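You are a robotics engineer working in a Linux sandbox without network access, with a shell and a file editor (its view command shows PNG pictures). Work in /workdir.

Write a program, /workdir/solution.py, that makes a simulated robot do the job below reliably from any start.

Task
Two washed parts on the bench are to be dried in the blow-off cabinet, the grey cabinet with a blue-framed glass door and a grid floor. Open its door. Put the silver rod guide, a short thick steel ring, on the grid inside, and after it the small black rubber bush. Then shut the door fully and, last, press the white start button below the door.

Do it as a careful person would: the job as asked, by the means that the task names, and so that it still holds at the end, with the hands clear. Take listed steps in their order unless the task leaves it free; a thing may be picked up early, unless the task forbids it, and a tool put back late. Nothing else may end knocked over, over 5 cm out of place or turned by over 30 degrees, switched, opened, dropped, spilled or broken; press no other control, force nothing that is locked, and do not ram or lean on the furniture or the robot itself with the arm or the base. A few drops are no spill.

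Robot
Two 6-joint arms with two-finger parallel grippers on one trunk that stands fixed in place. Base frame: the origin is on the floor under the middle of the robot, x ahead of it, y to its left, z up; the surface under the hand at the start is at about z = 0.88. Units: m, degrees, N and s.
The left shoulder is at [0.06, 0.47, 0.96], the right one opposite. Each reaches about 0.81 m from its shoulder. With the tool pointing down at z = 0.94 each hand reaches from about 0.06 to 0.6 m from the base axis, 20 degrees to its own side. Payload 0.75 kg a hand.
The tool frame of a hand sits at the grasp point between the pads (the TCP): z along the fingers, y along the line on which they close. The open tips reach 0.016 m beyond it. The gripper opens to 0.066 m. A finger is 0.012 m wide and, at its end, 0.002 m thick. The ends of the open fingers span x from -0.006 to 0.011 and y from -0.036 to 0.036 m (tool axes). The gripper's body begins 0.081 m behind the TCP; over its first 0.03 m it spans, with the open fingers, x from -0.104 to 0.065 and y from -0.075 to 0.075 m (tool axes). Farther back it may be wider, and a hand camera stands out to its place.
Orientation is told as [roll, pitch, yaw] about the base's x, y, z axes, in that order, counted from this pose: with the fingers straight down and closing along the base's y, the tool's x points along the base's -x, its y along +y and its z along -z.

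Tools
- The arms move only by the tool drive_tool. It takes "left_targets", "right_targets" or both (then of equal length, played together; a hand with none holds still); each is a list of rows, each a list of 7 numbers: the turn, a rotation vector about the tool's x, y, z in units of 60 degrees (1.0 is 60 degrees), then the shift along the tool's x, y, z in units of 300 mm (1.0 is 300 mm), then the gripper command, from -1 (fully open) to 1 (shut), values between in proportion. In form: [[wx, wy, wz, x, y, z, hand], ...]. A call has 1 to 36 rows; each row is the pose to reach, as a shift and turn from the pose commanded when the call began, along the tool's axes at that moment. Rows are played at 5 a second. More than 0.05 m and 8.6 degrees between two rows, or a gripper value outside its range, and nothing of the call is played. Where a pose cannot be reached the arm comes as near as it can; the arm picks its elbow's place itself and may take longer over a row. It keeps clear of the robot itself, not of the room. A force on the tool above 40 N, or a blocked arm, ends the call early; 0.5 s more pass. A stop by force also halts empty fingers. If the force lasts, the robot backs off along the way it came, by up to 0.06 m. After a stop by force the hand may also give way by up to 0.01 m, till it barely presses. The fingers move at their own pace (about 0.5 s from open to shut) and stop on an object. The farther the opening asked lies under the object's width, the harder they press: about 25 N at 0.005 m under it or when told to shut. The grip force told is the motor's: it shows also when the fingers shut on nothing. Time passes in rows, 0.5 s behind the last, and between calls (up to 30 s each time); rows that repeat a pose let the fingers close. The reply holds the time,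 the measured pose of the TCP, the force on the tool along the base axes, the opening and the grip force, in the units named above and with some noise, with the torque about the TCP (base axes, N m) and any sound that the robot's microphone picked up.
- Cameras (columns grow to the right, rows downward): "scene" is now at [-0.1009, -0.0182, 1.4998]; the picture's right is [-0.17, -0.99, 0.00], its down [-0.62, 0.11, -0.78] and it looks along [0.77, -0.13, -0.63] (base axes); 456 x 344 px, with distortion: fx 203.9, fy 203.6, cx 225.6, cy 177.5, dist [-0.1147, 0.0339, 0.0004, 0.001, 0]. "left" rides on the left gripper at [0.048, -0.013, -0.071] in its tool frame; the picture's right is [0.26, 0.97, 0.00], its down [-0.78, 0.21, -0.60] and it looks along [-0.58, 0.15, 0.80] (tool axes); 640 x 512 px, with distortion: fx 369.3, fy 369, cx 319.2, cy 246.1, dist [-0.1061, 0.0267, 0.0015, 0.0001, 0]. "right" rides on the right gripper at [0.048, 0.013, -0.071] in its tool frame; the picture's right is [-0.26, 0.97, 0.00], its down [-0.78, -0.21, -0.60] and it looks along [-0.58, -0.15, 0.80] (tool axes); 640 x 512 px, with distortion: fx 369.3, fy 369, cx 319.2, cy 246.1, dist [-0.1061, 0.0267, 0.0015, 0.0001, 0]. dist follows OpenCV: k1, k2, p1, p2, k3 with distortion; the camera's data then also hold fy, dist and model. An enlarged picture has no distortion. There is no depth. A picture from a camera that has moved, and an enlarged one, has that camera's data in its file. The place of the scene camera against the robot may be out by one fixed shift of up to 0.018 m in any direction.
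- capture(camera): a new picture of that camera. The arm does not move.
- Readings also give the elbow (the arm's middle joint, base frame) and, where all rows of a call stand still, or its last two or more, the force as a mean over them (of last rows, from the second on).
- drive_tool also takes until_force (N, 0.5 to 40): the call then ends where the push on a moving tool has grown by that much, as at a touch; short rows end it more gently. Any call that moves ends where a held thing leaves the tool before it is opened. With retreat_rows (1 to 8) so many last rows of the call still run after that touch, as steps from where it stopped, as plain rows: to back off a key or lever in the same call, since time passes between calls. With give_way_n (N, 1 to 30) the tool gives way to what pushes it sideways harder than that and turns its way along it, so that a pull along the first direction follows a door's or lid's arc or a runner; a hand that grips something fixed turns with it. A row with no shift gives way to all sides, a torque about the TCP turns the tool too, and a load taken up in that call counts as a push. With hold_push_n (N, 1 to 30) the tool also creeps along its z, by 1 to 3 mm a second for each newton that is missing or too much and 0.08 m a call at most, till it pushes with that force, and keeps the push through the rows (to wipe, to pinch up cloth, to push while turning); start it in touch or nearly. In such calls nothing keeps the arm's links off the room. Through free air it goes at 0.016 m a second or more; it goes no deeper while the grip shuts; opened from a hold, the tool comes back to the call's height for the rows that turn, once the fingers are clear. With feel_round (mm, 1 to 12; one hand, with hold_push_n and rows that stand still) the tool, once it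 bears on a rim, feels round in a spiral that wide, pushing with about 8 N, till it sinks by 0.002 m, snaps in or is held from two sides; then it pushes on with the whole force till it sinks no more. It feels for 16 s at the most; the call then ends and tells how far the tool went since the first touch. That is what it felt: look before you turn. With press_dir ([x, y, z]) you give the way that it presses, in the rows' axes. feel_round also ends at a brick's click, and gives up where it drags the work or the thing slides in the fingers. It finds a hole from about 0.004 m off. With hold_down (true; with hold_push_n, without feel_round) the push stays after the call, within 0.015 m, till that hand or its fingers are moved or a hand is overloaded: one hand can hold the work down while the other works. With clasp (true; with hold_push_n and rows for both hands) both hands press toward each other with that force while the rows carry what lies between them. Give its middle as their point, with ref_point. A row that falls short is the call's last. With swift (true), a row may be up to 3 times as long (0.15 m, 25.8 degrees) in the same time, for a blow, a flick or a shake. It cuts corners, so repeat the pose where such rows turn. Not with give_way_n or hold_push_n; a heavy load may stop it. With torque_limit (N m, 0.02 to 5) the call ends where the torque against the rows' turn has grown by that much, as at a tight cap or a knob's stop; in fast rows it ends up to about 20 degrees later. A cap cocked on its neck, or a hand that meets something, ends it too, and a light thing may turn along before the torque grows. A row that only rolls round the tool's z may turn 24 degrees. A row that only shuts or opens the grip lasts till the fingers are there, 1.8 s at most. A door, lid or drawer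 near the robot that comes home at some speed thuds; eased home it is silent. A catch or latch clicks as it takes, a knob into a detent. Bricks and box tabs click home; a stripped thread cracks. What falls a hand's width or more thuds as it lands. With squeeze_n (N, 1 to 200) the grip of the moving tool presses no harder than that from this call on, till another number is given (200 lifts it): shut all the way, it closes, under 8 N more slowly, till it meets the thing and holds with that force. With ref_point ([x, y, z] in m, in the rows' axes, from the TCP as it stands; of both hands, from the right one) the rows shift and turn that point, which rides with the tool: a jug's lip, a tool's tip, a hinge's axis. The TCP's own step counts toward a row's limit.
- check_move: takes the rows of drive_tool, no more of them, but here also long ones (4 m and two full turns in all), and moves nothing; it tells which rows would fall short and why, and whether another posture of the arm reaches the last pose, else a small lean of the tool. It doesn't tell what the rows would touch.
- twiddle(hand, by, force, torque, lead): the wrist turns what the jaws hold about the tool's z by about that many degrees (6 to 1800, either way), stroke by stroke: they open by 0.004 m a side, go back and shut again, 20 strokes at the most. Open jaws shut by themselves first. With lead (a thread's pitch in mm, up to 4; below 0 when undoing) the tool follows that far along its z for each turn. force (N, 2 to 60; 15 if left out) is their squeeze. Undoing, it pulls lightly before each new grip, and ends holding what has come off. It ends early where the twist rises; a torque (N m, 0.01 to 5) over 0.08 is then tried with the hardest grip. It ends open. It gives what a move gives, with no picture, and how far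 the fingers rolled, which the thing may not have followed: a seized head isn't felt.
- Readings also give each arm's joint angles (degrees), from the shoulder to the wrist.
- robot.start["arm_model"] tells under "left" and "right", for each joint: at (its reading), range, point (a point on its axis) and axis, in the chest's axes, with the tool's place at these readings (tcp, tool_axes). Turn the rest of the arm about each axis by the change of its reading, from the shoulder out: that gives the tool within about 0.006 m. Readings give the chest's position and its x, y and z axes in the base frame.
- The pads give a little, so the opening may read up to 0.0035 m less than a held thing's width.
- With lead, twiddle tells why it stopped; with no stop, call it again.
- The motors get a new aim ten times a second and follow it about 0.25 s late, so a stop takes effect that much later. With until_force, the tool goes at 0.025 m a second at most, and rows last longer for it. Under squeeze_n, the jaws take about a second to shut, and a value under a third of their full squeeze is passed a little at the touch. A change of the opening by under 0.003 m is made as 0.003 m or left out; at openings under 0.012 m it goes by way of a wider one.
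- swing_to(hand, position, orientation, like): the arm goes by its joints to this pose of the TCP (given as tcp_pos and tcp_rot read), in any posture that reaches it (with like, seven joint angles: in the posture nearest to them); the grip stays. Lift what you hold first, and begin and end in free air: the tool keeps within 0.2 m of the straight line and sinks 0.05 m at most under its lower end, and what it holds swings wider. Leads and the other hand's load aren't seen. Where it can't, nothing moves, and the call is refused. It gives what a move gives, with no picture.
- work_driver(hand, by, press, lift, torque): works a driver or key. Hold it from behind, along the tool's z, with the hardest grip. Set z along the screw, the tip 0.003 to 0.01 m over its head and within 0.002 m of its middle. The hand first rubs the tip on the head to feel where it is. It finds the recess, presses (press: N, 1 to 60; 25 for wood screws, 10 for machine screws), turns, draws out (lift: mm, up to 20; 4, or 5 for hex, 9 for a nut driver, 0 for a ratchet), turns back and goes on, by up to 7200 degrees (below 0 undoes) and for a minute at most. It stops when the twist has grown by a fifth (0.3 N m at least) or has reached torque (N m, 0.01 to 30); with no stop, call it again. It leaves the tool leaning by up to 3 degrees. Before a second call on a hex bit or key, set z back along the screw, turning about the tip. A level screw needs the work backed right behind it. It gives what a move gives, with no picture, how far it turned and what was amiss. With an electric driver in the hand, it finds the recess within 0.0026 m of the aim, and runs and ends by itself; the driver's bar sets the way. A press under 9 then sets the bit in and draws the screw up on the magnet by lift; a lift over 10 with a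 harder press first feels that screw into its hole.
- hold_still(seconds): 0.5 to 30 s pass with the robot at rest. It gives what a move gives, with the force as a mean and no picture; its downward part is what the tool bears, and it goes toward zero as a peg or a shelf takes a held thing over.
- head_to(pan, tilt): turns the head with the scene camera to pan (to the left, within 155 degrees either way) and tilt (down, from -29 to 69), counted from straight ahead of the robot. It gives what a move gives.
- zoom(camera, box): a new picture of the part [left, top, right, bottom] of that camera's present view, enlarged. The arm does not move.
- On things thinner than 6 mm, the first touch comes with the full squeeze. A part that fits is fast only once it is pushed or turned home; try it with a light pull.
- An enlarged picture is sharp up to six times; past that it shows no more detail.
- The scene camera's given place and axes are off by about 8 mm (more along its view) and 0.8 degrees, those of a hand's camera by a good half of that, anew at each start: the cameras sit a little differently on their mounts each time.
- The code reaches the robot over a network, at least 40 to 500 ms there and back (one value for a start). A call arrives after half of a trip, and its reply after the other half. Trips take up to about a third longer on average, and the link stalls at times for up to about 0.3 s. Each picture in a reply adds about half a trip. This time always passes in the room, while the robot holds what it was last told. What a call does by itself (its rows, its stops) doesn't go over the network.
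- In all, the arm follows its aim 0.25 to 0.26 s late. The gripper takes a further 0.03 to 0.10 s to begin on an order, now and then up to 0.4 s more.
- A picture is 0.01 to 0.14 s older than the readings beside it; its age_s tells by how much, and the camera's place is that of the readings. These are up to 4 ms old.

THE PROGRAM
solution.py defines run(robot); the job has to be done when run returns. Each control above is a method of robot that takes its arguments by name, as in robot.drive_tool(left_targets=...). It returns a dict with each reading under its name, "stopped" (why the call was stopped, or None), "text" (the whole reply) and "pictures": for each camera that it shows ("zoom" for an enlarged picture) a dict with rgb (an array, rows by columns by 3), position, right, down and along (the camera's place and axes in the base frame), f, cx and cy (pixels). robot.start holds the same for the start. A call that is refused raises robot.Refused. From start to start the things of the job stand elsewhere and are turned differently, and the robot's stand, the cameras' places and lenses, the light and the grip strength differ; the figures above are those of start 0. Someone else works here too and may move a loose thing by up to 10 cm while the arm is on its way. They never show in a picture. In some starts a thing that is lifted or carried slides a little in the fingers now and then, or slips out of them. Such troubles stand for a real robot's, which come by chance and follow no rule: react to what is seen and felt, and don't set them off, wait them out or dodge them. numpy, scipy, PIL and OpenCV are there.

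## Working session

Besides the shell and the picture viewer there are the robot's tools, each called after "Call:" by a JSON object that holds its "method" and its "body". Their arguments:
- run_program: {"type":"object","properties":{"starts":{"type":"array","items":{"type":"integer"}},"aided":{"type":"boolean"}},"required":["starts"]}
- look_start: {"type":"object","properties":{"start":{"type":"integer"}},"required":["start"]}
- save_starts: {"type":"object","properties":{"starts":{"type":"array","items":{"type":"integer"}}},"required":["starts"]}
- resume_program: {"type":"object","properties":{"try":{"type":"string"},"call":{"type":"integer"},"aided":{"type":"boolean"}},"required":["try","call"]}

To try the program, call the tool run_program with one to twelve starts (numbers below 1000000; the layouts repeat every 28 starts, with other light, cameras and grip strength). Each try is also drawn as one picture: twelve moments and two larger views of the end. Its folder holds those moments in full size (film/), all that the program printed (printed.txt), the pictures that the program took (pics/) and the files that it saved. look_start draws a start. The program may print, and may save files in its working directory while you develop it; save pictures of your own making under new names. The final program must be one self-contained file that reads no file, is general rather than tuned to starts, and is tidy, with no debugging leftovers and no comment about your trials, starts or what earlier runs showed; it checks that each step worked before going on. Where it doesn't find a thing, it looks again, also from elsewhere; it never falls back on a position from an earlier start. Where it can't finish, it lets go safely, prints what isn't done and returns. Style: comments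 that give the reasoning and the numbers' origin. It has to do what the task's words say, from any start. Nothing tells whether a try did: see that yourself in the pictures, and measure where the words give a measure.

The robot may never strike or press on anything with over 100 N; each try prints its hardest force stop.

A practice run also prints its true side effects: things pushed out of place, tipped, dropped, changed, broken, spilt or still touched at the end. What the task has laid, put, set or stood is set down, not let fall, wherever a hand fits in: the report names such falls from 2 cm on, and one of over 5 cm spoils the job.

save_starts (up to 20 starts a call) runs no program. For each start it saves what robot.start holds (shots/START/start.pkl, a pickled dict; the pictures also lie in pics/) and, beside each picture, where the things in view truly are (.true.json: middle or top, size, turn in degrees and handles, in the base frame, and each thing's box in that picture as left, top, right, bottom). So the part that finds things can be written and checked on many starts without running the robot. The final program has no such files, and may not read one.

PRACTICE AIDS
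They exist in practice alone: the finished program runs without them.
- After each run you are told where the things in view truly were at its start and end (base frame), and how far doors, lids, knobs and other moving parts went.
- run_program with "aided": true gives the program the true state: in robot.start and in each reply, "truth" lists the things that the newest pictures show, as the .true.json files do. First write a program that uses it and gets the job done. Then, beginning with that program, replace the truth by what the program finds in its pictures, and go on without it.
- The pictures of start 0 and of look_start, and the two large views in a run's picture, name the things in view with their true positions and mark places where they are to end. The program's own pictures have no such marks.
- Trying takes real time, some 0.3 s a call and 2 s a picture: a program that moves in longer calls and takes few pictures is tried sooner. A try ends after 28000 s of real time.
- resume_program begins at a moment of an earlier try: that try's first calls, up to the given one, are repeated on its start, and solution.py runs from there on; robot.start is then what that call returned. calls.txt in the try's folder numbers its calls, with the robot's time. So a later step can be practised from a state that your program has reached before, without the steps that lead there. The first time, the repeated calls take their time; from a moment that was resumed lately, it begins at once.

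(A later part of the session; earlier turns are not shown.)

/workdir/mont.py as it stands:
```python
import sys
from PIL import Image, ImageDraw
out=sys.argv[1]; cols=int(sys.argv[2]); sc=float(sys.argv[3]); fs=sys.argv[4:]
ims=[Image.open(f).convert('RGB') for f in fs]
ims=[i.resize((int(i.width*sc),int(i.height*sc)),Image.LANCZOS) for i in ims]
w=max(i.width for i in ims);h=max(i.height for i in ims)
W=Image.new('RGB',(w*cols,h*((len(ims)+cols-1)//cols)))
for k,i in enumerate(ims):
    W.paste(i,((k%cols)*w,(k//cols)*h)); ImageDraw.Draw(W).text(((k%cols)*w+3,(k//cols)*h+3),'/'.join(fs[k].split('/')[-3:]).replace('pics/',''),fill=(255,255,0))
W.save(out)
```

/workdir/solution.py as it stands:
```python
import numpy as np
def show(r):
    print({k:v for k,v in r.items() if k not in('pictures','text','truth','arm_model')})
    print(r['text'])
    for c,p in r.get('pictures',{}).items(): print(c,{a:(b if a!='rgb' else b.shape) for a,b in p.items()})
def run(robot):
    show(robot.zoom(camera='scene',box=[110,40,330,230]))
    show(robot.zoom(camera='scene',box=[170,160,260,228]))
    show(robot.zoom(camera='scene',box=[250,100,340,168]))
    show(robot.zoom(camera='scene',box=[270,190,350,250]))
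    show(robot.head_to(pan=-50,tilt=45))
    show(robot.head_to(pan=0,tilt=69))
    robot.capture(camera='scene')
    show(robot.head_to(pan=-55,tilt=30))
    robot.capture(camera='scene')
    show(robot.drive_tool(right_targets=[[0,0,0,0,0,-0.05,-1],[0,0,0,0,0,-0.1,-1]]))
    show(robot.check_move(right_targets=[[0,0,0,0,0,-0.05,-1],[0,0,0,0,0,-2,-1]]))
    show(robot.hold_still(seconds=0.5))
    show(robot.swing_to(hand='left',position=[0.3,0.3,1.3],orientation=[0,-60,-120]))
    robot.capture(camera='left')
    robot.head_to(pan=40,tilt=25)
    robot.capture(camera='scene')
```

View /workdir/pics/a.png

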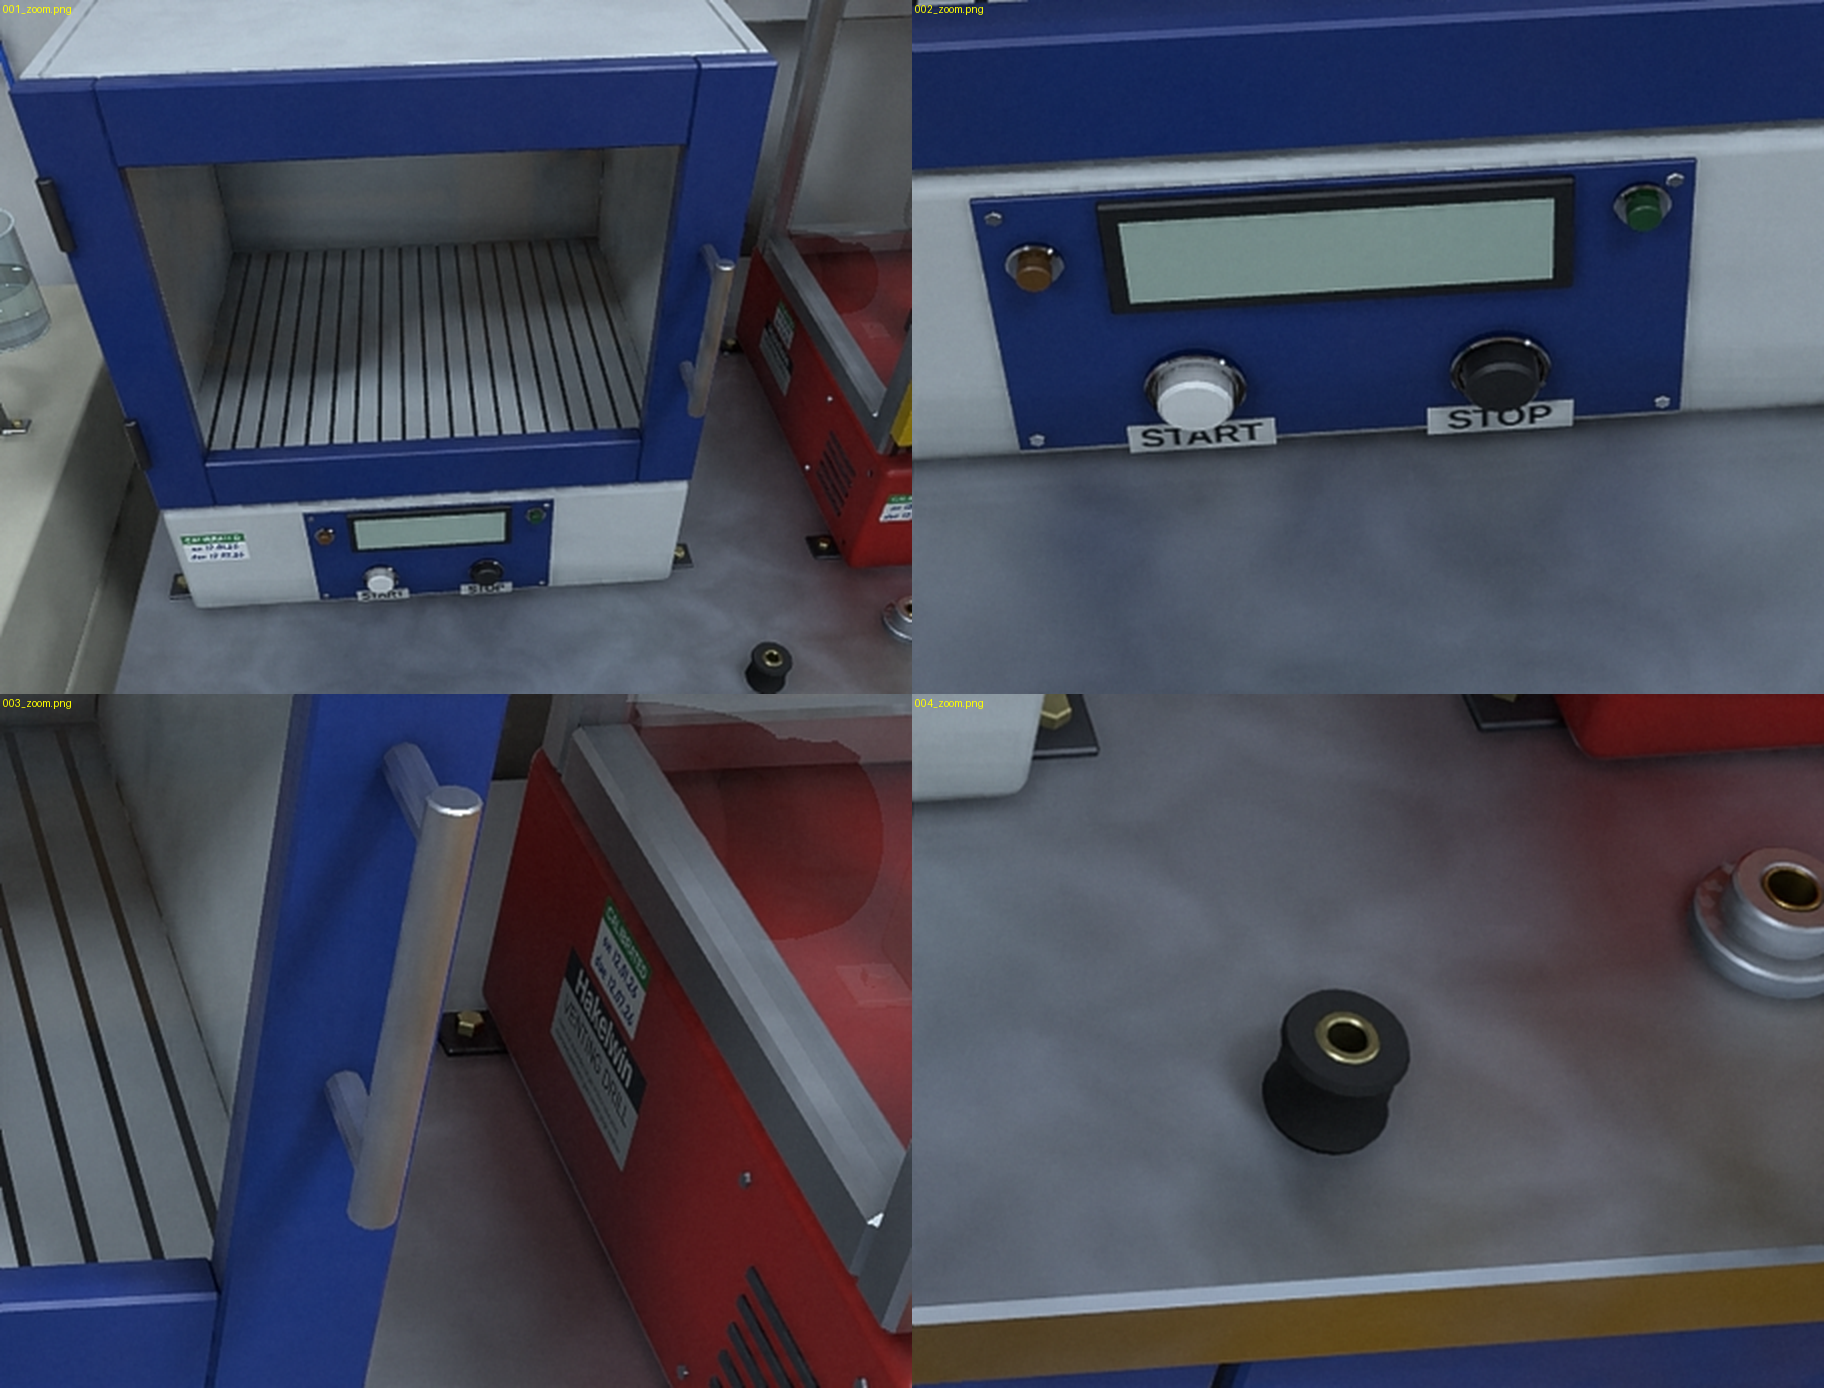

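View /workdir/pics/b.png

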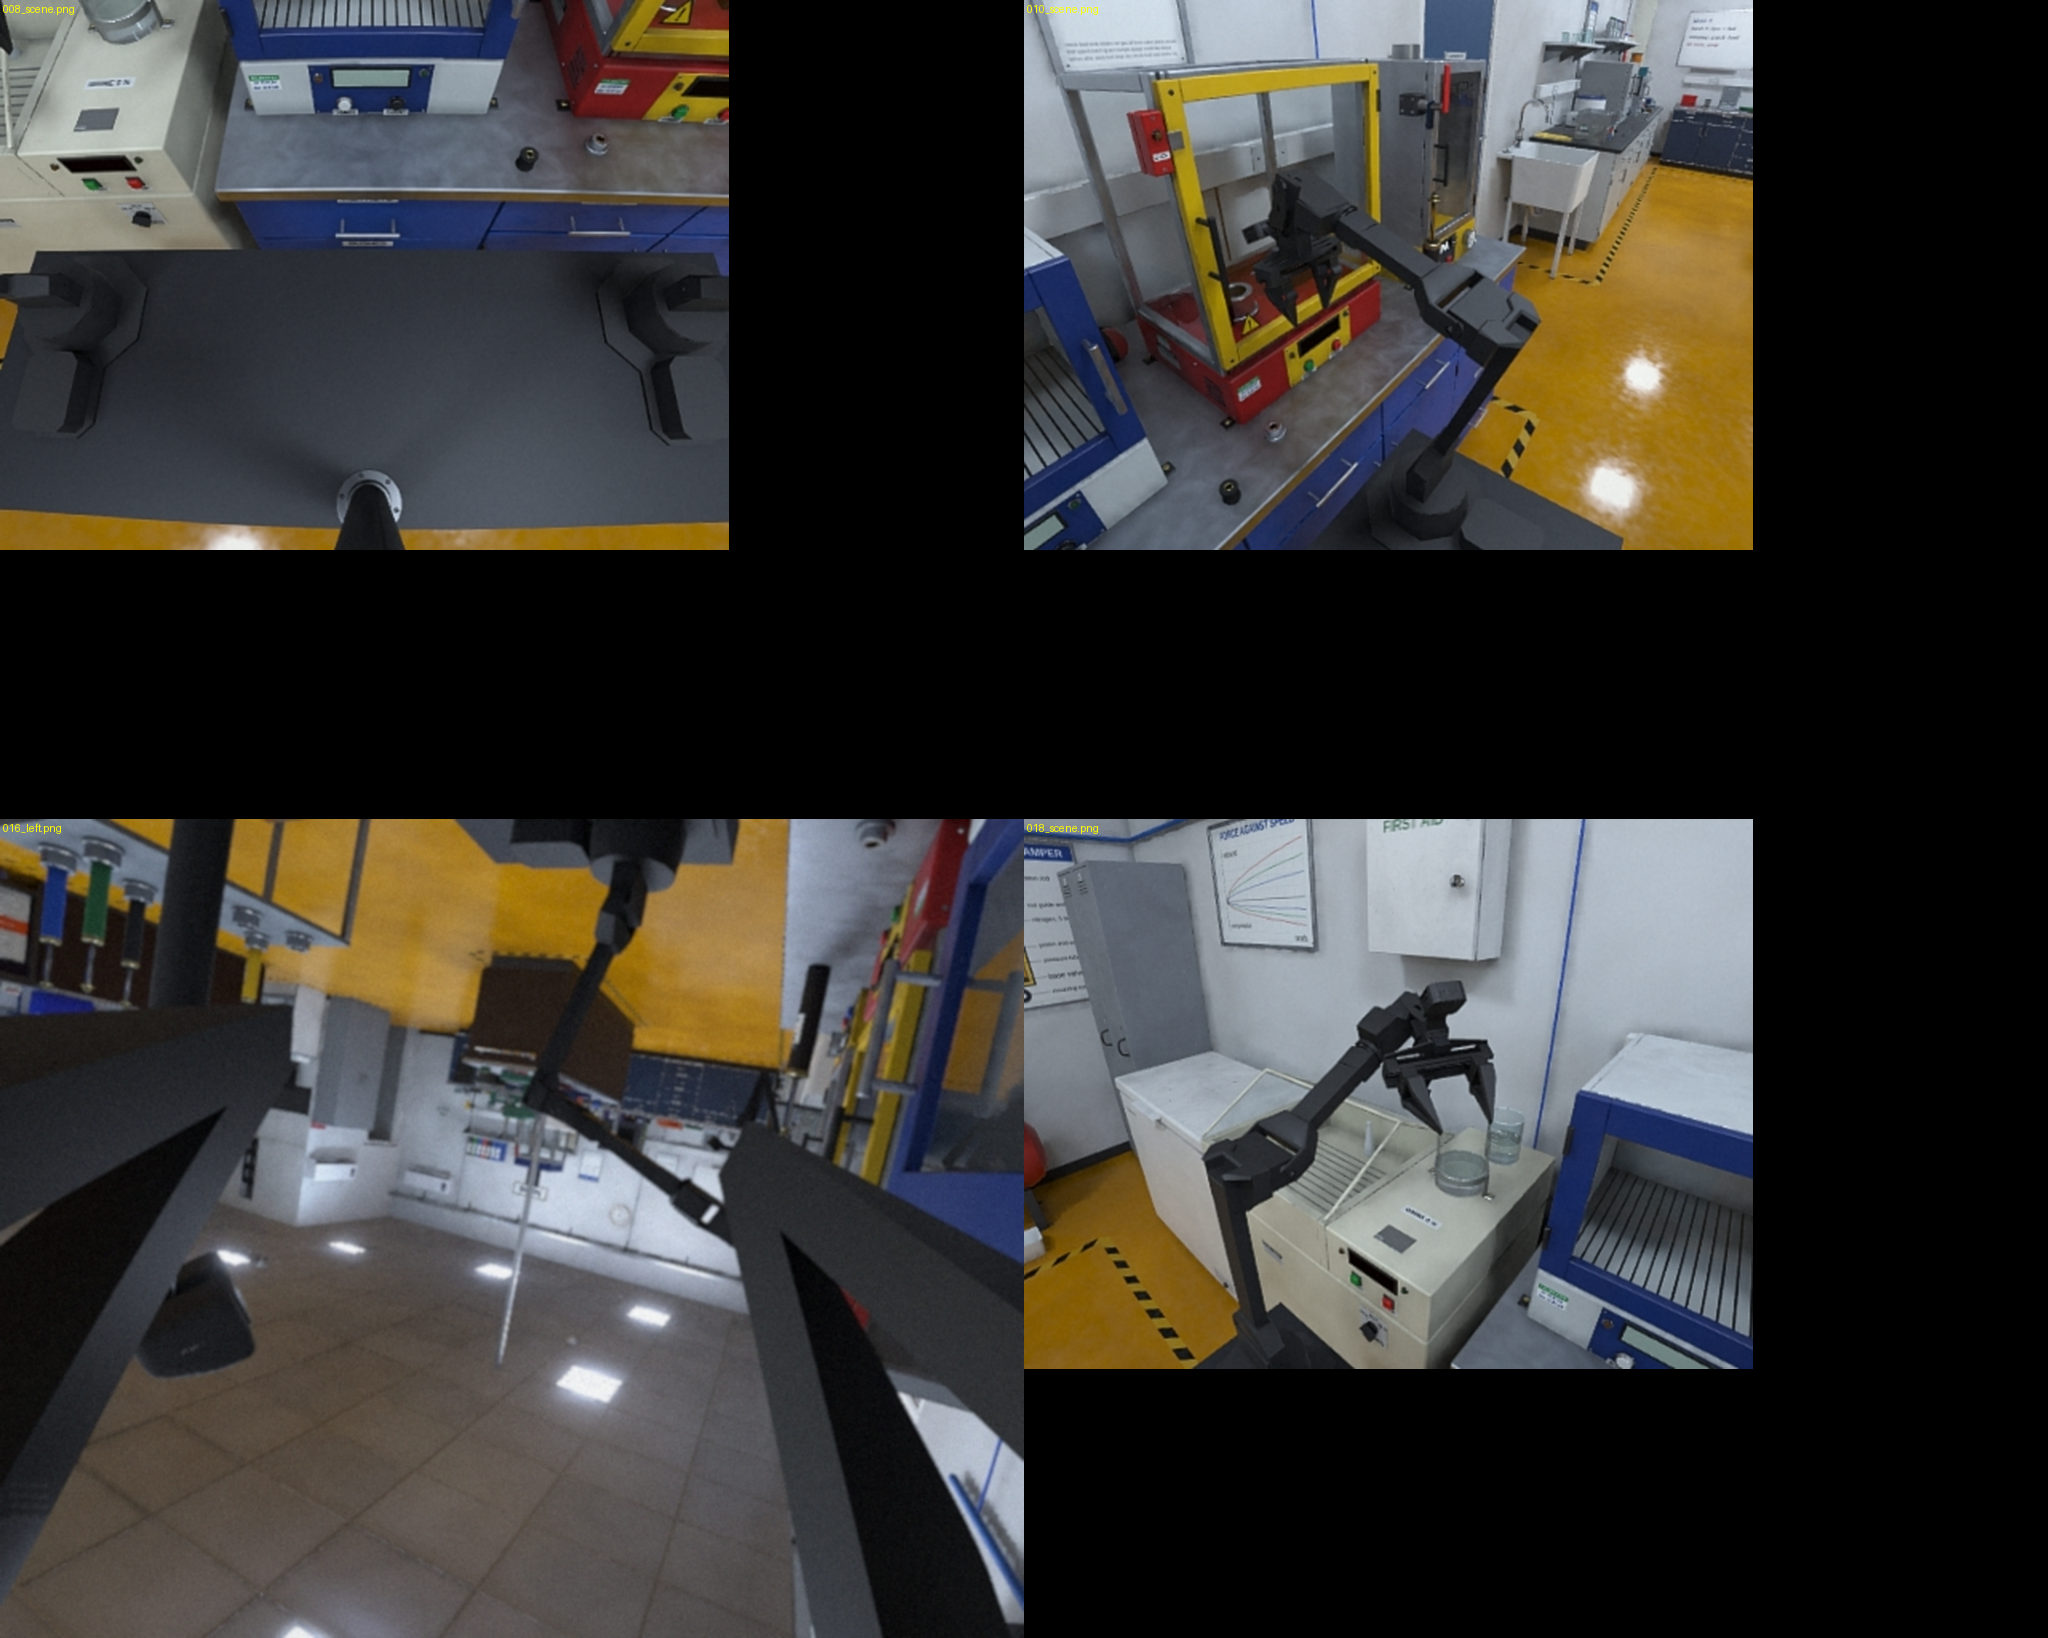

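```bash
mkdir -p /workdir/dev; cd /workdir/dev; cat > lib0.py <<'E'
import numpy as np, pickle
from scipy.spatial.transform import Rotation as Rot
R0=np.diag([-1.,1.,-1.])
def from_rpy(rpy): return Rot.from_euler('xyz',rpy,degrees=True).as_matrix()@R0
def axes(tilt,yaw): return from_rpy([0,-tilt,yaw])
def ik(p,R,side=-1):
    sh=np.array([0.06,0.47*side,0.96]); w=np.asarray(p)-0.2*R[:,2]; rel=w-sh
    L1,L2=0.30585,0.3
    j1=np.arctan2(rel[1],rel[0]); r=np.hypot(*rel[:2]); d=np.linalg.norm(rel); el=np.arctan2(rel[2],r)
    if d>L1+L2: return None
    a1=el+np.arccos((L1*L1+d*d-L2*L2)/(2*L1*d)); a2=el-np.arccos((L2*L2+d*d-L1*L1)/(2*L2*d))
    F=Rot.from_euler('ZY',[j1,-a2]).as_matrix(); M=F.T@np.c_[R[:,2],R[:,1],-R[:,0]]
    j2=90-np.degrees(a1)-11.23
    return np.array([np.degrees(j1),j2,90-np.degrees(a2)-j2,np.degrees(np.arctan2(M[1,0],-M[2,0])),np.degrees(np.arccos(M[0,0])),np.degrees(np.arctan2(M[0,1],M[0,2])),r*100]).round(0)
class Arm:
    def __init__(s,robot,side):
        s.robot=robot; s.side=side; s.grip=-1; s.read(robot.start); s.cp,s.cR=s.p.copy(),s.R.copy()
    def read(s,r):
        s.r=r; s.p=np.array(r[s.side+'_tcp_pos']); s.R=from_rpy(r[s.side+'_tcp_rot'])
    def go(s,*poses,step=0.03,turn=6,grip=None,hold=0,**kw):
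        if grip is not None: s.grip=grip
        pts=[]; p0,Ra=s.cp,s.cR
        for p,R in poses:
            p=np.array(p,float); rv=Rot.from_matrix(Ra.T@R).as_rotvec()
            n=max(1,int(np.ceil(max(np.linalg.norm(p-p0)/step,np.degrees(np.linalg.norm(rv))/turn))))
            pts+=[(p0+(p-p0)*k/n,Ra@Rot.from_rotvec(rv*k/n).as_matrix()) for k in range(1,n+1)]
            p0,Ra=p,R
        pts+=[(p0,Ra)]*hold
        for i in range(0,len(pts),36):
            ch=pts[i:i+36]
            rows=[[*(Rot.from_matrix(s.cR.T@R).as_rotvec(degrees=True)/60),*(s.cR.T@(p-s.cp)/0.3),s.grip] for p,R in ch]
            r=s.robot.drive_tool(**{s.side+'_targets':[[float(x) for x in w] for w in rows]},**kw); s.read(r)
            if r['stopped']:
                s.cp,s.cR=s.p.copy(),s.R.copy(); break
            s.cp,s.cR=ch[-1]
        s.log()
        return r
    def log(s):
        r=s.r; k=s.side
        print(k,'t',r['time_s'],'p',s.p,'lag',((s.p-s.cp)*1000).round(1),Rot.from_matrix(s.R@s.cR.T).as_rotvec(degrees=True).round(1),'F',r[k+'_wrist_force'],'open',r[k+'_opening'],r[k+'_gripper_force'],'J',r[k+'_joint angles'],'STOP' if r['stopped'] else '',r['stopped'] or '',{a:b for a,b in r.items() if not a.startswith(('left_','right_','chest','head','time','text','pict','truth','stopped')) and 'joints allow' not in a})
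LOG=[]
def snap(robot,arm,cam=None,tag='',box=None):
    cam=cam or arm.side
    r=robot.capture(camera=cam) if box is None else robot.zoom(camera=cam,box=box)
    pic=r['pictures'][cam if box is None else 'zoom']
    LOG.append(dict(tag=tag,cam=cam,pic=pic,read={k:v for k,v in arm.r.items() if k!='pictures'},truth=r.get('truth')))
    return pic
def dump(): pickle.dump(LOG,open('log.pkl','wb'))
def truth(r,name):
    return next((t for t in r['truth'] if t['name']==name),None)
E
cat > e1.py <<'E'
def run(robot):
    a=Arm(robot,'right'); T=robot.start['truth']
    px,py,_=truth(robot.start,'blow-off cabinet door')['pivot']
    rod=np.array(truth(robot.start,'wet rod guide')['centre']); bush=np.array(truth(robot.start,'test bush')['centre'])
    snap(robot,a,tag='home')
    a.go((a.cp+[-0.06,0,0],a.cR),hold=2)
    robot.head_to(pan=float(np.degrees(np.arctan2(py-0.21,px+0.1))),tilt=36)
    snap(robot,a,'scene','cab',[128,85,328,265])
    def look(p,tilt,yaw,tag):
        a.go((p,axes(tilt,yaw)),hold=2); snap(robot,a,tag=tag)
    look([px-0.20,py-0.36,1.12],30,35,'a')
    look([px-0.20,py-0.30,1.14],55,25,'b')
    look([px-0.12,py-0.41,1.19],60,20,'handle')
    look([px-0.07,py-0.405,1.175],60,20,'handle2')
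    look([px-0.20,py-0.20,1.14],55,5,'c')
    look([px-0.16,py-0.20,1.04],45,10,'d')
    look([px-0.10,py-0.18,0.97],55,10,'button')
    look([px-0.10,py-0.25,0.98],35,40,'e')
    look([px-0.12,py-0.40,0.99],35,20,'f')
    snap(robot,a,'scene','hand')
    for q,n in((rod,'rod'),(bush,'bush')):
        yaw=np.degrees(np.arctan2(q[1]+0.47,q[0]-0.06))
        R=axes(33,yaw)
        look(q+[0,0,0.01]-0.09*R[:,2],33,yaw,n+'9')
        look(q+[0,0,0.01]-0.05*R[:,2],33,yaw,n+'5')
        snap(robot,a,tag=n+'z',box=[140,40,400,248])
        a.go((q+[0,0,0.01]-0.10*R[:,2],R))
    dump()
E
cat lib0.py e1.py > ../solution.py; python3 -c "
from lib0 import *
for px,py in((.425,.208),(.475,.058),(.425,.108)):
  for p,t,y in [([px-0.20,py-0.36,1.12],30,35),([px-0.20,py-0.30,1.14],55,25),([px-0.12,py-0.41,1.19],60,20),([px-0.20,py-0.20,1.14],55,5),([px-0.16,py-0.20,1.04],45,10),([px-0.10,py-0.18,0.97],55,10),([px-0.10,py-0.25,0.98],35,40),([px-0.12,py-0.40,0.99],35,20)]: print(ik(p,axes(t,y)))
"
```

```text
[ 72. -16. 101. -19.  72.  39.  27.]
[ 87.  -9. 102. -52.  66.  75.  31.]
[ 68. -25. 109. -49.  59.  60.  22.]
[ 90.  22.  61. -55.  90.  81.  46.]
[ 82.  20.  77. -45.  72.  82.  46.]
[ 78.  30.  81. -61.  60.  96.  48.]
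[ 63.  11.  99. -21.  40.  36.  40.]
[ 60. -12. 124. -32.  45.  58.  28.]
[ 40. -35. 115.  -3.  70.   5.  17.]
[ 67. -36. 123. -42.  55.  55.  17.]
[ 24. -40. 118.  -5.  42.   6.  14.]
[ 81.  -8. 100. -54.  77.  83.  32.]
[ 69.  -4. 110. -46.  57.  79.  32.]
[ 64.   8. 115. -72.  45. 104.  35.]
[ 42.  -5. 119.  -2.  31.   3.  31.]
[ 25. -25. 135.  -5.  35.   9.  21.]
[ 63. -33. 114. -14.  73.  29.  18.]
[ 85. -28. 118. -51.  67.  72.  21.]
[ 53. -42. 119. -36.  53.  41.  14.]
[ 90.   1.  90. -55.  85.  88.  36.]
[ 79.   2. 103. -47.  65.  86.  36.]
[ 74.  13. 108. -67.  53. 105.  38.]
[ 55.  -5. 118. -16.  33.  26.  31.]
[ 45. -28. 137. -22.  41.  38.  20.]
```

Call:
{"method": "run_program", "body": {"starts": [8], "aided": true}}

```text
start 8: the program ran to its end; ended at 50 s after 35 calls; force stops 0; side effects: none; picture: runs/004_start8/film.png
truly, at the start (base frame, m): blow-off cabinet door middle [0.483, -0.102, 1.162], turned to 0.0 degrees (shut 0.0, open 110.0); wet rod guide middle [0.435, -0.425, 0.891], turned -75.0 degrees; blow-off cabinet grid top [0.635, -0.1, 1.012], turned -90.0 degrees; test bush middle [0.394, -0.268, 0.895], turned 56.0 degrees; blow-off cabinet start button middle [0.468, -0.055, 0.915], slid to -0.0 (shut 0.0, open 0.004); salt test coupon middle [0.445, 0.39, 0.921], turned -90.0 degrees; venting drill guard door middle [0.484, -0.698, 1.264], turned to 0.0 degrees (shut 0.0, open 110.0); salt spray chamber start button middle [0.37, 0.435, 0.83], slid to -0.0 (shut 0.0, open 0.004); salt spray chamber stop button middle [0.37, 0.345, 0.83], slid to -0.0 (shut 0.0, open 0.004); venting drill stop button middle [0.468, -0.745, 0.915], slid to -0.0 (shut 0.0, open 0.004); venting drill drill middle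 [0.645, -0.722, 1.08], turned to -0.0 degrees (shut 0.0, open 360.0); blow-off cabinet stop button middle [0.468, -0.145, 0.915], slid to -0.0 (shut 0.0, open 0.004)
truly, at the end (base frame, m): blow-off cabinet door middle [0.483, -0.102, 1.162], turned to 0.0 degrees (shut 0.0, open 110.0); wet rod guide middle [0.435, -0.425, 0.891], turned -75.0 degrees; blow-off cabinet grid top [0.635, -0.1, 1.012], turned -90.0 degrees; test bush middle [0.394, -0.268, 0.895], turned 56.0 degrees; blow-off cabinet start button middle [0.468, -0.055, 0.915], slid to -0.0 (shut 0.0, open 0.004); blow-off cabinet stop button middle [0.468, -0.145, 0.915], slid to -0.0 (shut 0.0, open 0.004); salt test coupon middle [0.445, 0.39, 0.921], turned -90.0 degrees; salt spray chamber start button middle [0.37, 0.435, 0.83], slid to -0.0 (shut 0.0, open 0.004); salt spray chamber stop button middle [0.37, 0.345, 0.83], slid to -0.0 (shut 0.0, open 0.004); air bench hex keys drawer middle [0.524, -0.095, 0.723], slid to 0.0 (shut 0.0, open 0.352); air bench nuts drawer middle [0.526, -0.545, 0.747], slid to 0.0 (shut 0.0, open 0.352)
truly, parts that move: blow-off cabinet door turns from 0 (shut) to 110 (open) degrees: 0 at the start, 0 to 0 on the way, 0 at the end; blow-off cabinet start button slides from 0 (shut) to 4 (open) mm: -0 at the start, -0 to -0 on the way, -0 at the end; venting drill guard door turns from 0 (shut) to 110 (open) degrees: 0 at the start, 0 to 0 on the way, 0 at the end; salt spray chamber start button slides from 0 (shut) to 4 (open) mm: -0 at the start, -0 to -0 on the way, -0 at the end; salt spray chamber stop button slides from 0 (shut) to 4 (open) mm: -0 at the start, -0 to -0 on the way, -0 at the end; venting drill stop button slides from 0 (shut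) to 4 (open) mm: -0 at the start, -0 to -0 on the way, -0 at the end; venting drill drill turns from 0 (shut) to 360 (open) degrees: -0 at the start, -0 to -0 on the way, -0 at the end; blow-off cabinet stop button slides from 0 (shut) to 4 (open) mm: -0 at the start, -0 to -0 on the way, -0 at the end
1, 111.5, 0.2]   {}
right t 7.5 p [ 0.2744 -0.254   1.123 ] lag [-0.6 -2.   3. ] [ 0.  -0.5 -0.1] F [1.5, -0.9, 7.3] open 0.0661 0.1 J [50.4, -28.6, 0.0, 110.3, -8.5, 69.0, 16.3]   {}
right t 10.6 p [ 0.2739 -0.1942  1.1427] lag [-1.1 -2.2  2.7] [-0.2 -0.2 -0.3] F [0.2, 0.0, 8.9] open 0.0661 0.1 J [72.6, -26.9, 0.0, 116.4, -46.6, 57.1, 62.1]   {}
right t 13.7 p [ 0.3557 -0.2993  1.1783] lag [  0.7   2.7 -11.7] [-1.3  1.2 -0.2] F [0.9, 3.9, -6.7] open 0.0661 0.1 J [40.2, -34.3, 0.0, 116.4, -25.8, 44.4, 29.4]   {}
right t 16.3 p [ 0.4017 -0.2985  1.1717] lag [-3.3 -1.5 -3.3] [-0.5  0.4 -0.2] F [-9.3, -4.3, -7.6] open 0.0661 0.0 J [32.3, -27.7, 0.0, 113.9, -18.5, 36.4, 21.2]   {}
right t 20.1 p [ 0.2733 -0.0926  1.1369] lag [-1.7 -0.6 -3.1] [-0.8 -0.3  0.2] F [-1.4, -15.7, -8.1] open 0.0661 0.1 J [82.2, 1.6, 0.0, 89.8, -54.7, 79.1, 82.9]   {}
right t 23.1 p [ 0.3131 -0.092   1.0431] lag [-1.9  0.   3.1] [ 0.1 -0.4 -0.2] F [-0.7, 2.3, 6.3] open 0.0661 0.1 J [72.3, 4.0, 0.0, 99.8, -46.2, 60.9, 80.3]   {}
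right t 26.1 p [ 0.3744 -0.0718  0.9711] lag [-0.6  0.2  1.1] [-0.1 -0.2  0.2] F [-1.2, 0.0, 5.3] open 0.0661 0.1 J [67.5, 15.7, 0.0, 103.7, -67.8, 48.3, 100.2]   {}
right t 29.4 p [ 0.3749 -0.1407  0.9672] lag [ -0.1   1.3 -12.8] [-1.6  0.6  0.1] F [9.2, 11.3, -1.8] open 0.0661 0.1 J [48.6, 2.6, 0.0, 111.7, -9.9, 33.0, 14.9]   {}
right t 32.8 p [ 0.3571 -0.2892  0.9857] lag [ 2.1  2.8 -4.3] [-0.9  0.6  0.3] F [11.8, 8.4, 0.1] open 0.0661 0.2 J [36.9, -18.6, 0.0, 130.5, -16.6, 36.4, 27.0]   {}
right t 36.5 p [ 0.386  -0.4302  0.977 ] lag [-0.3  0.6  0.5] [0.  0.3 0.1] F [1.9, 0.8, 1.9] open 0.0661 0.1 J [7.0, -21.8, 0.0, 134.4, 0.1, 34.8, 0.0]   {}
right t 39.1 p [ 0.4088 -0.4284  0.9471] lag [ 0.8 -0.2  4.2] [-0.2 -0.4  0.1] F [0.0, -1.0, 7.5] open 0.0661 0.1 J [6.9, -14.5, 0.0, 134.8, -0.4, 26.3, 0.2]   {}
right t 42.0 p [ 0.3794 -0.4314  0.9751] lag [-1.5  0.1 -9.8] [-0.3  1.5  0.2] F [2.2, -0.7, -9.7] open 0.0661 0.0 J [7.0, -22.5, 0.0, 135.0, -0.3, 36.0, 0.2]   {}
right t 44.5 p [ 0.35   -0.2959  0.9791] lag [-2.1 -2.5 -1.4] [-0.4  0.2 -0.1] F [-10.2, -6.2, -4.5] open 0.0661 0.0 J [31.1, -20.0, 0.0, 132.5, -0.4, 34.9, 0.2]   {}
right t 46.9 p [ 0.3699 -0.2833  0.9487] lag [-0.8 -1.2  1.8] [-0.2  0.1  0.1] F [-6.9, -2.2, 3.4] open 0.0661 0.0 J [31.1, -12.5, 0.0, 132.3, -0.2, 27.5, -0.1]   {}
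right t 49.7 p [ 0.3464 -0.2968  0.9784] lag [ -1.   -0.6 -10.5] [-1.   1.4  0.1] F [1.6, 1.2, -9.0] open 0.0661 0.1 J [31.2, -20.1, 0.0, 132.2, -0.1, 36.6, -0.2]   {}
```

```bash
cd /workdir/runs/004_start8; ls . pics | tr '\n' ' '; python3 /workdir/mont.py /workdir/pics/a.png 4 0.75 $(ls pics/*.png | tail -n +5)
```

```text
.: calls.txt film film.png log.pkl pics printed.txt solution.py  pics: 000_left.json 000_left.png 000_right.json 000_right.png 000_scene.json 000_scene.png 001_right.json 001_right.png 004_zoom.json 004_zoom.png 007_right.json 007_right.png 009_right.json 009_right.png 012_right.json 012_right.png 014_right.json 014_right.png 017_right.json 017_right.png 019_right.json 019_right.png 022_right.json 022_right.png 024_right.json 024_right.png 027_right.json 027_right.png 028_scene.json 028_scene.png 030_right.json 030_right.png 033_right.json 033_right.png 034_zoom.json 034_zoom.png 038_right.json 038_right.png 040_right.json 040_right.png 041_zoom.json 041_zoom.png 
```

View /workdir/pics/a.png

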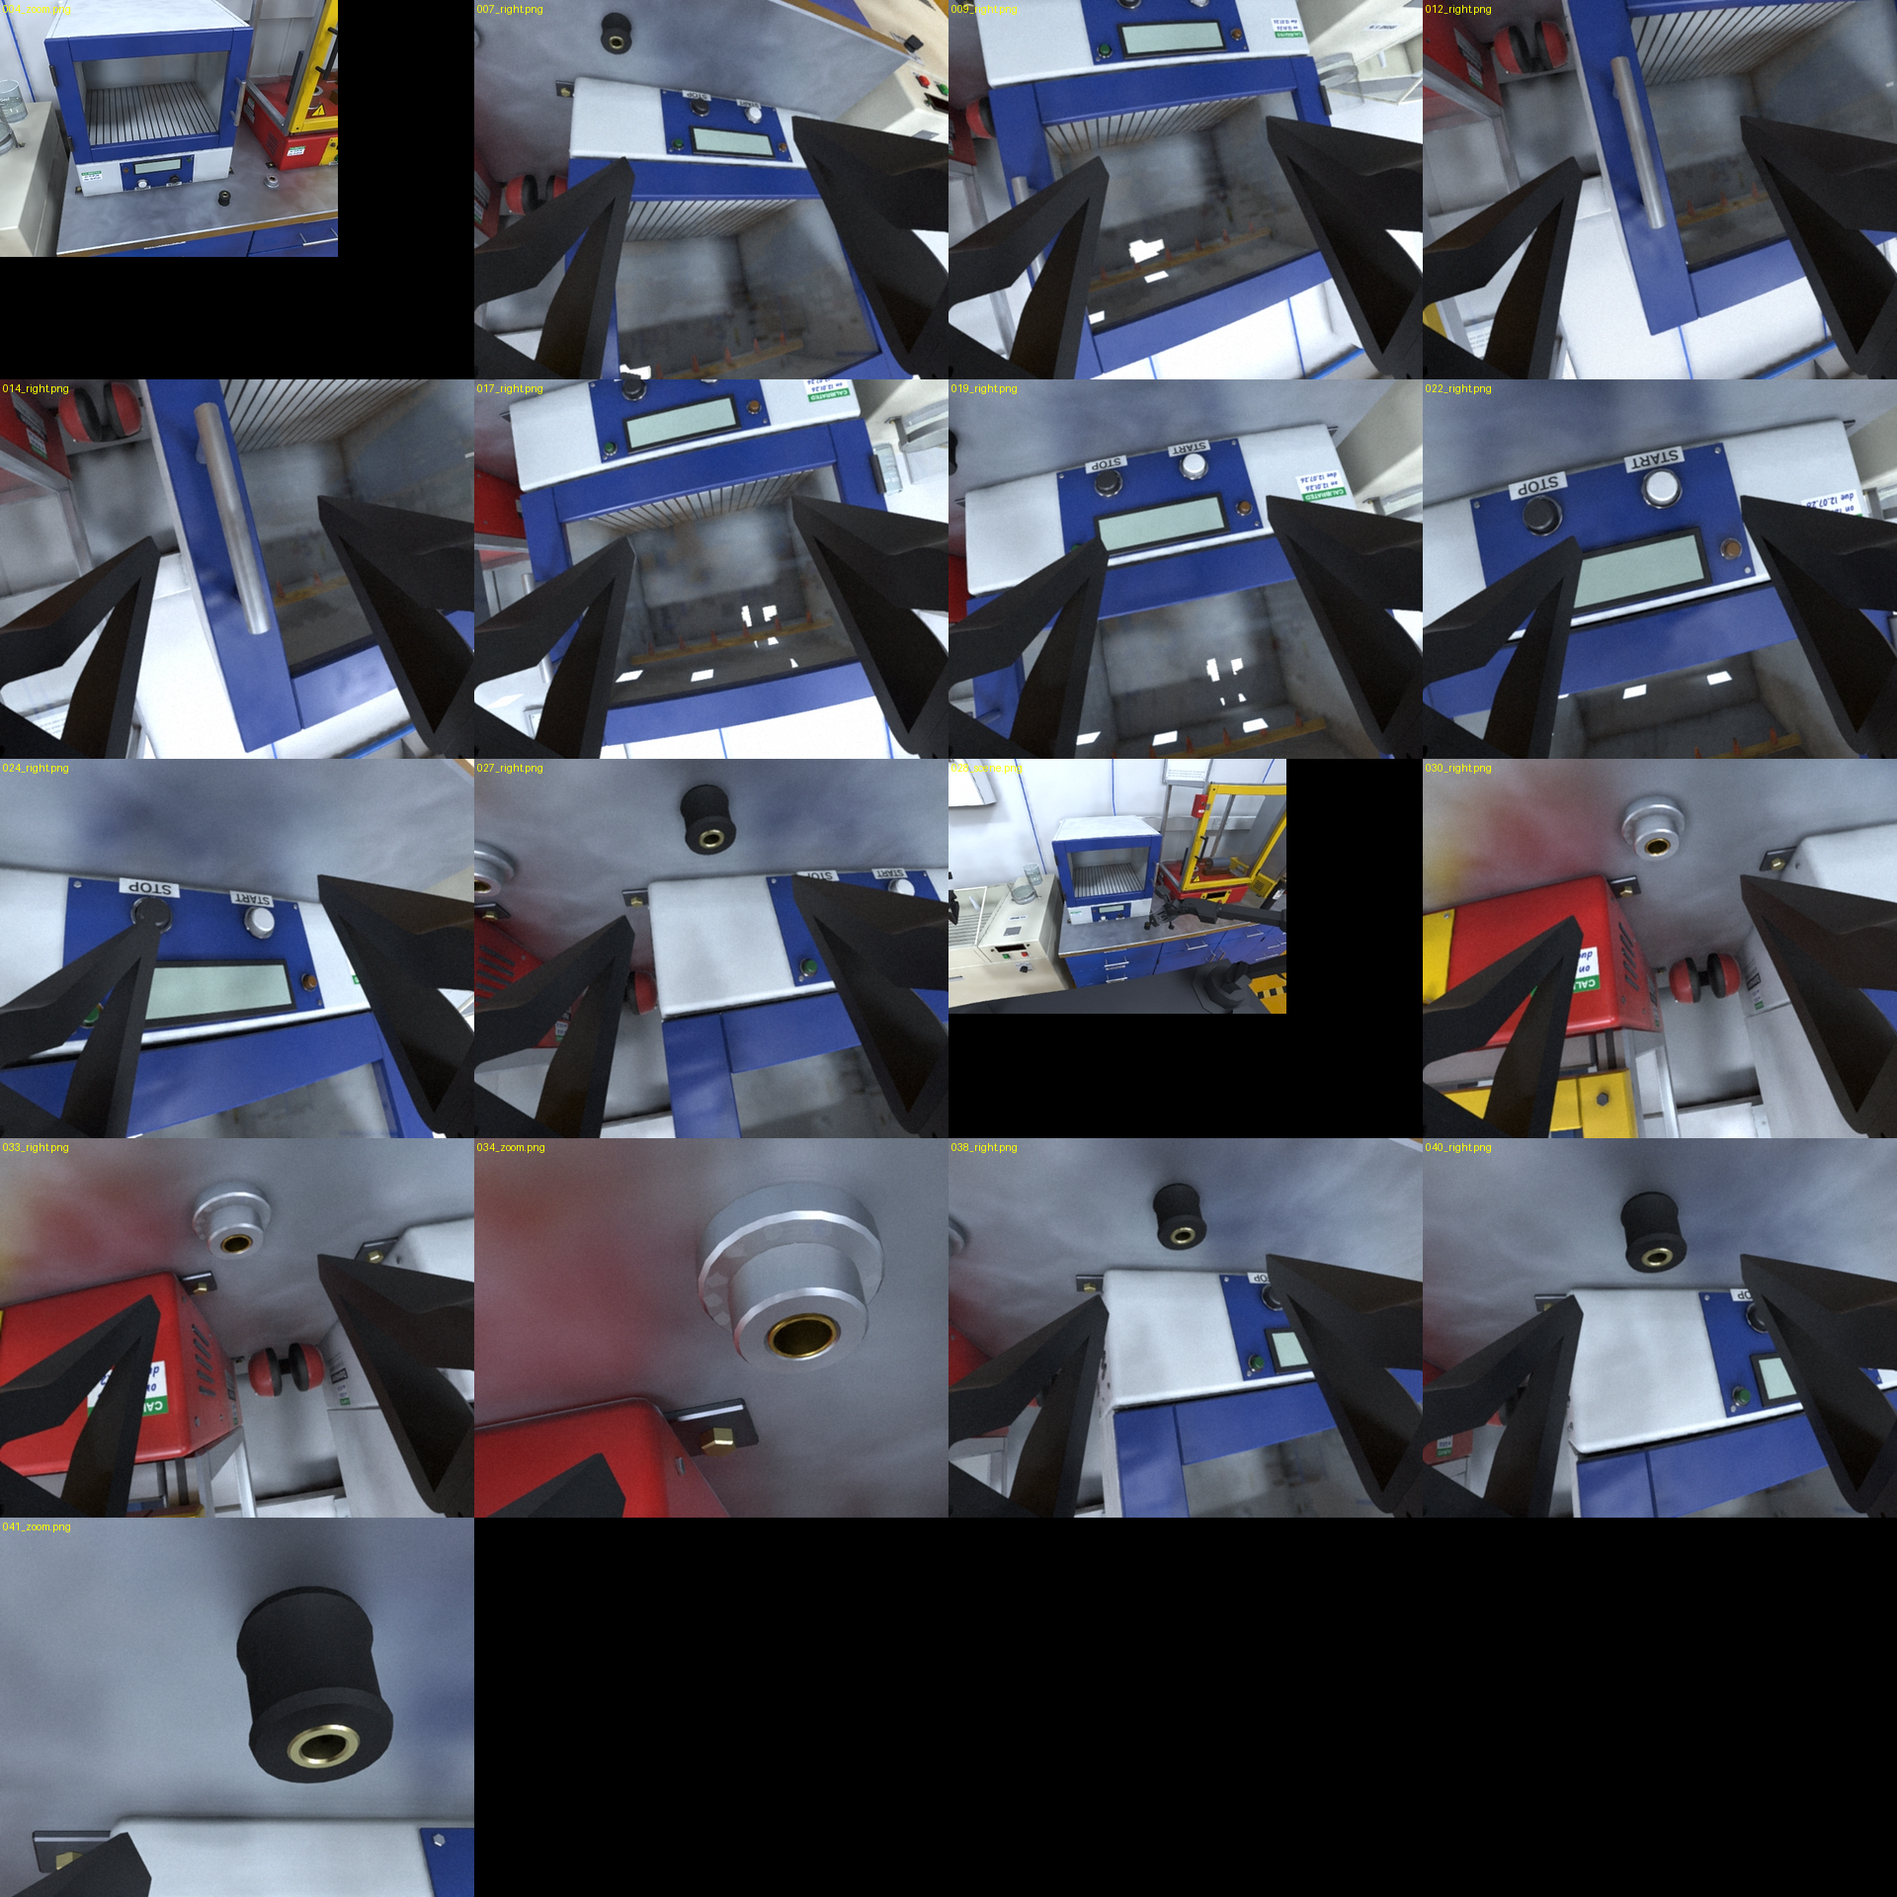

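```bash
cd /workdir/dev; cat > vis0.py <<'E'
import numpy as np, cv2, pickle, json
from scipy.spatial.transform import Rotation as Rot
from scipy.ndimage import map_coordinates, gaussian_filter
from scipy.optimize import least_squares
class View:
    def __init__(s,pic):
        s.rgb=np.asarray(pic['rgb']); s.pos=np.array(pic['position'],float)
        s.R=Rot.from_matrix(np.c_[pic['right'],pic['down'],pic['along']]).as_matrix()
        s.f=np.array([pic['f'],pic.get('fy',pic['f'])]); s.c=np.array([pic['cx'],pic['cy']])
        s.dist=np.array(pic.get('dist',np.zeros(5)),float)
    def project(s,P,pos=None,R=None):
        q=(np.asarray(P,float)-(s.pos if pos is None else pos))@(s.R if R is None else R)
        z=np.where(q[...,2]>0.01,q[...,2],np.nan); x,y=q[...,0]/z,q[...,1]/z
        k1,k2,p1,p2,k3=s.dist; r2=x*x+y*y; k=1+r2*(k1+r2*(k2+r2*k3))
        return np.stack([x*k+2*p1*x*y+p2*(r2+2*x*x),y*k+p1*(r2+2*y*y)+2*p2*x*y],-1)*s.f+s.c
    def ray(s,uv):
        K=np.array([[s.f[0],0,s.c[0]],[0,s.f[1],s.c[1]],[0,0,1]])
        n=cv2.undistortPointsIter(np.array(uv,float).reshape(-1,1,2),K,s.dist,None,None,(3,30,1e-9)).reshape(-1,2)
        d=np.c_[n,np.ones(len(n))]@s.R.T
        return d/np.linalg.norm(d,axis=1,keepdims=True)
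    def hit(s,uv,axis,val):
        d=s.ray(uv); return s.pos+d*((val-s.pos[axis])/d[:,axis])[:,None]
def blueness(rgb):
    a=cv2.GaussianBlur(rgb.astype(np.float32),(0,0),0.8)
    return (a[...,2]-0.5*(a[...,0]+a[...,1]))/(a.sum(-1)+30)
def loadpic(base):
    d=json.load(open(base+'.json')); d['rgb']=cv2.imread(base+'.png')[...,::-1].copy(); return d
E
python3 - <<'E'
from vis0 import *
np.set_printoptions(precision=4,suppress=True)
b='/workdir/runs/003_start3/pics/'
v=View(loadpic(b+'001_zoom')); o=np.array([0.425,0.208,0])
# front corners of the door, clicked in the 2x montage
uv=np.array([[10,92],[777,64],[693,479],[161,509]])/2-0.25
P=o+np.array([[0,0,1.32],[0,-.418,1.32],[0,-.418,1.004],[0,0,1.004]])
print(v.project(P)*2)
def res(x): return np.r_[(v.project(P,v.pos+x[:3],Rot.from_rotvec(x[3:]).as_matrix()@v.R)-uv).ravel(),x[:3]/0.02,x[3:]/0.03]
r=least_squares(res,np.zeros(6)); print(r.x,r.fun)
def fix(v): v.pos=v.pos+r.x[:3]; v.R=Rot.from_rotvec(r.x[3:]).as_matrix()@v.R
fix(v)
print('window',v.hit(np.array([[122,168],[686,144],[640,440],[207,463]])/2-.25,0,o[0])-o)
print('base',v.hit(np.array([[163,512],[688,483],[670,577],[196,606]])/2-.25,0,o[0])-o)
print('bench',v.hit(np.array([[670,577],[196,606],[692,567],[808,557],[850,565],[118,690]])/2-.25,2,.88)-o)
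print('roof',v.hit(np.array([[22,77],[771,54]])/2-.25,2,1.32)-o)
w=View(loadpic(b+'002_zoom')); fix(w)
print('panel',w.hit((np.array([[970,198],[1696,157],[1680,408],[1020,448],[1120,224],[1554,198],[1552,277],[1130,303],[1036,265],[1641,205],[1195,388],[1502,370]])-[912,0])/2-.25,0,o[0]-0.002)-o)
print('button',w.hit((np.array([[1196,408],[1159,405],[1234,403]])-[912,0])/2-.25,0,o[0]-0.013)-o)
w=View(loadpic(b+'003_zoom')); fix(w)
print('bar',w.hit((np.array([[454,802],[427,802],[481,803],[372,1212]])-[0,694])/2-.25,0,o[0]-0.038)-o)
print('post',w.hit((np.array([[402,758],[343,1085]])-[0,694])/2-.25,0,o[0])-o)
w=View(loadpic(b+'004_zoom')); fix(w)
print('benchedge',w.hit((np.array([[912,1324],[1823,1262],[1570,745],[1600,758]])-[912,694])/2-.25,2,.88)-o)
print('bush',w.hit((np.array([[1347,1038]])-[912,694])/2-.25,2,.91))
w=View(loadpic(b+'008_scene'))
print('platform',w.hit(np.array([[36,252],[715,253],[369,502],[369,470],[0,509],[369,528],[597,290]])/1.6,2,.833))
E
```

```text
[[-18.4728  64.4868]
 [751.2994  41.1122]
 [668.6206 463.2336]
 [137.3686 495.2163]]
[ 0.0109 -0.0013  0.012   0.0127  0.0047  0.0207] [ 0.1328  0.0317  0.2894 -0.5062 -0.9799  0.3608  0.3585  0.2501  0.5454
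 -0.0654  0.6005  0.4246  0.1575  0.6896]
window [[ 0.     -0.0467  1.2761]
 [ 0.     -0.3731  1.2765]
 [ 0.     -0.3717  1.0489]
 [ 0.     -0.045   1.0494]]
base [[ 0.     -0.0003  1.0012]
 [ 0.     -0.4161  1.0006]
 [ 0.     -0.4172  0.8857]
 [ 0.      0.0006  0.8853]]
bench [[ 0.0048 -0.4191  0.88  ]
 [ 0.0044  0.0025  0.88  ]
 [ 0.015  -0.4415  0.88  ]
 [ 0.0186 -0.5497  0.88  ]
 [ 0.0061 -0.5843  0.88  ]
 [-0.0792  0.0526  0.88  ]]
roof [[ 0.0221  0.0001  1.32  ]
 [ 0.0143 -0.4186  1.32  ]]
panel [[-0.002  -0.1083  0.9939]
 [-0.002  -0.3084  0.9938]
 [-0.002  -0.3085  0.8868]
 [-0.002  -0.1076  0.8867]
 [-0.002  -0.1479  0.9804]
 [-0.002  -0.269   0.9809]
 [-0.002  -0.2687  0.9486]
 [-0.002  -0.1472  0.948 ]
 [-0.002  -0.1227  0.966 ]
 [-0.002  -0.2937  0.9761]
 [-0.002  -0.1625  0.9094]
 [-0.002  -0.254   0.9093]]
button [[-0.013  -0.1632  0.9131]
 [-0.013  -0.1526  0.9155]
 [-0.013  -0.1744  0.9143]]
bar [[-0.038  -0.397   1.218 ]
 [-0.038  -0.3911  1.2183]
 [-0.038  -0.403   1.2174]
 [-0.038  -0.3969  1.1056]]
post [[ 0.     -0.3969  1.2075]
 [ 0.     -0.3969  1.1163]]
benchedge [[-0.1638 -0.3537  0.88  ]
 [-0.1638 -0.5815  0.88  ]
 [ 0.0081 -0.5796  0.88  ]
 [ 0.0026 -0.5864  0.88  ]]
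bush [[ 0.3157 -0.2637  0.91  ]]
platform [[ 0.1615  0.5715  0.833 ]
 [ 0.1591 -0.6249  0.833 ]
 [-0.2172 -0.0108  0.833 ]
 [-0.1758 -0.0111  0.833 ]
 [-0.2432  0.5147  0.833 ]
 [-0.25   -0.0106  0.833 ]
 [ 0.0897 -0.3865  0.833 ]]
```

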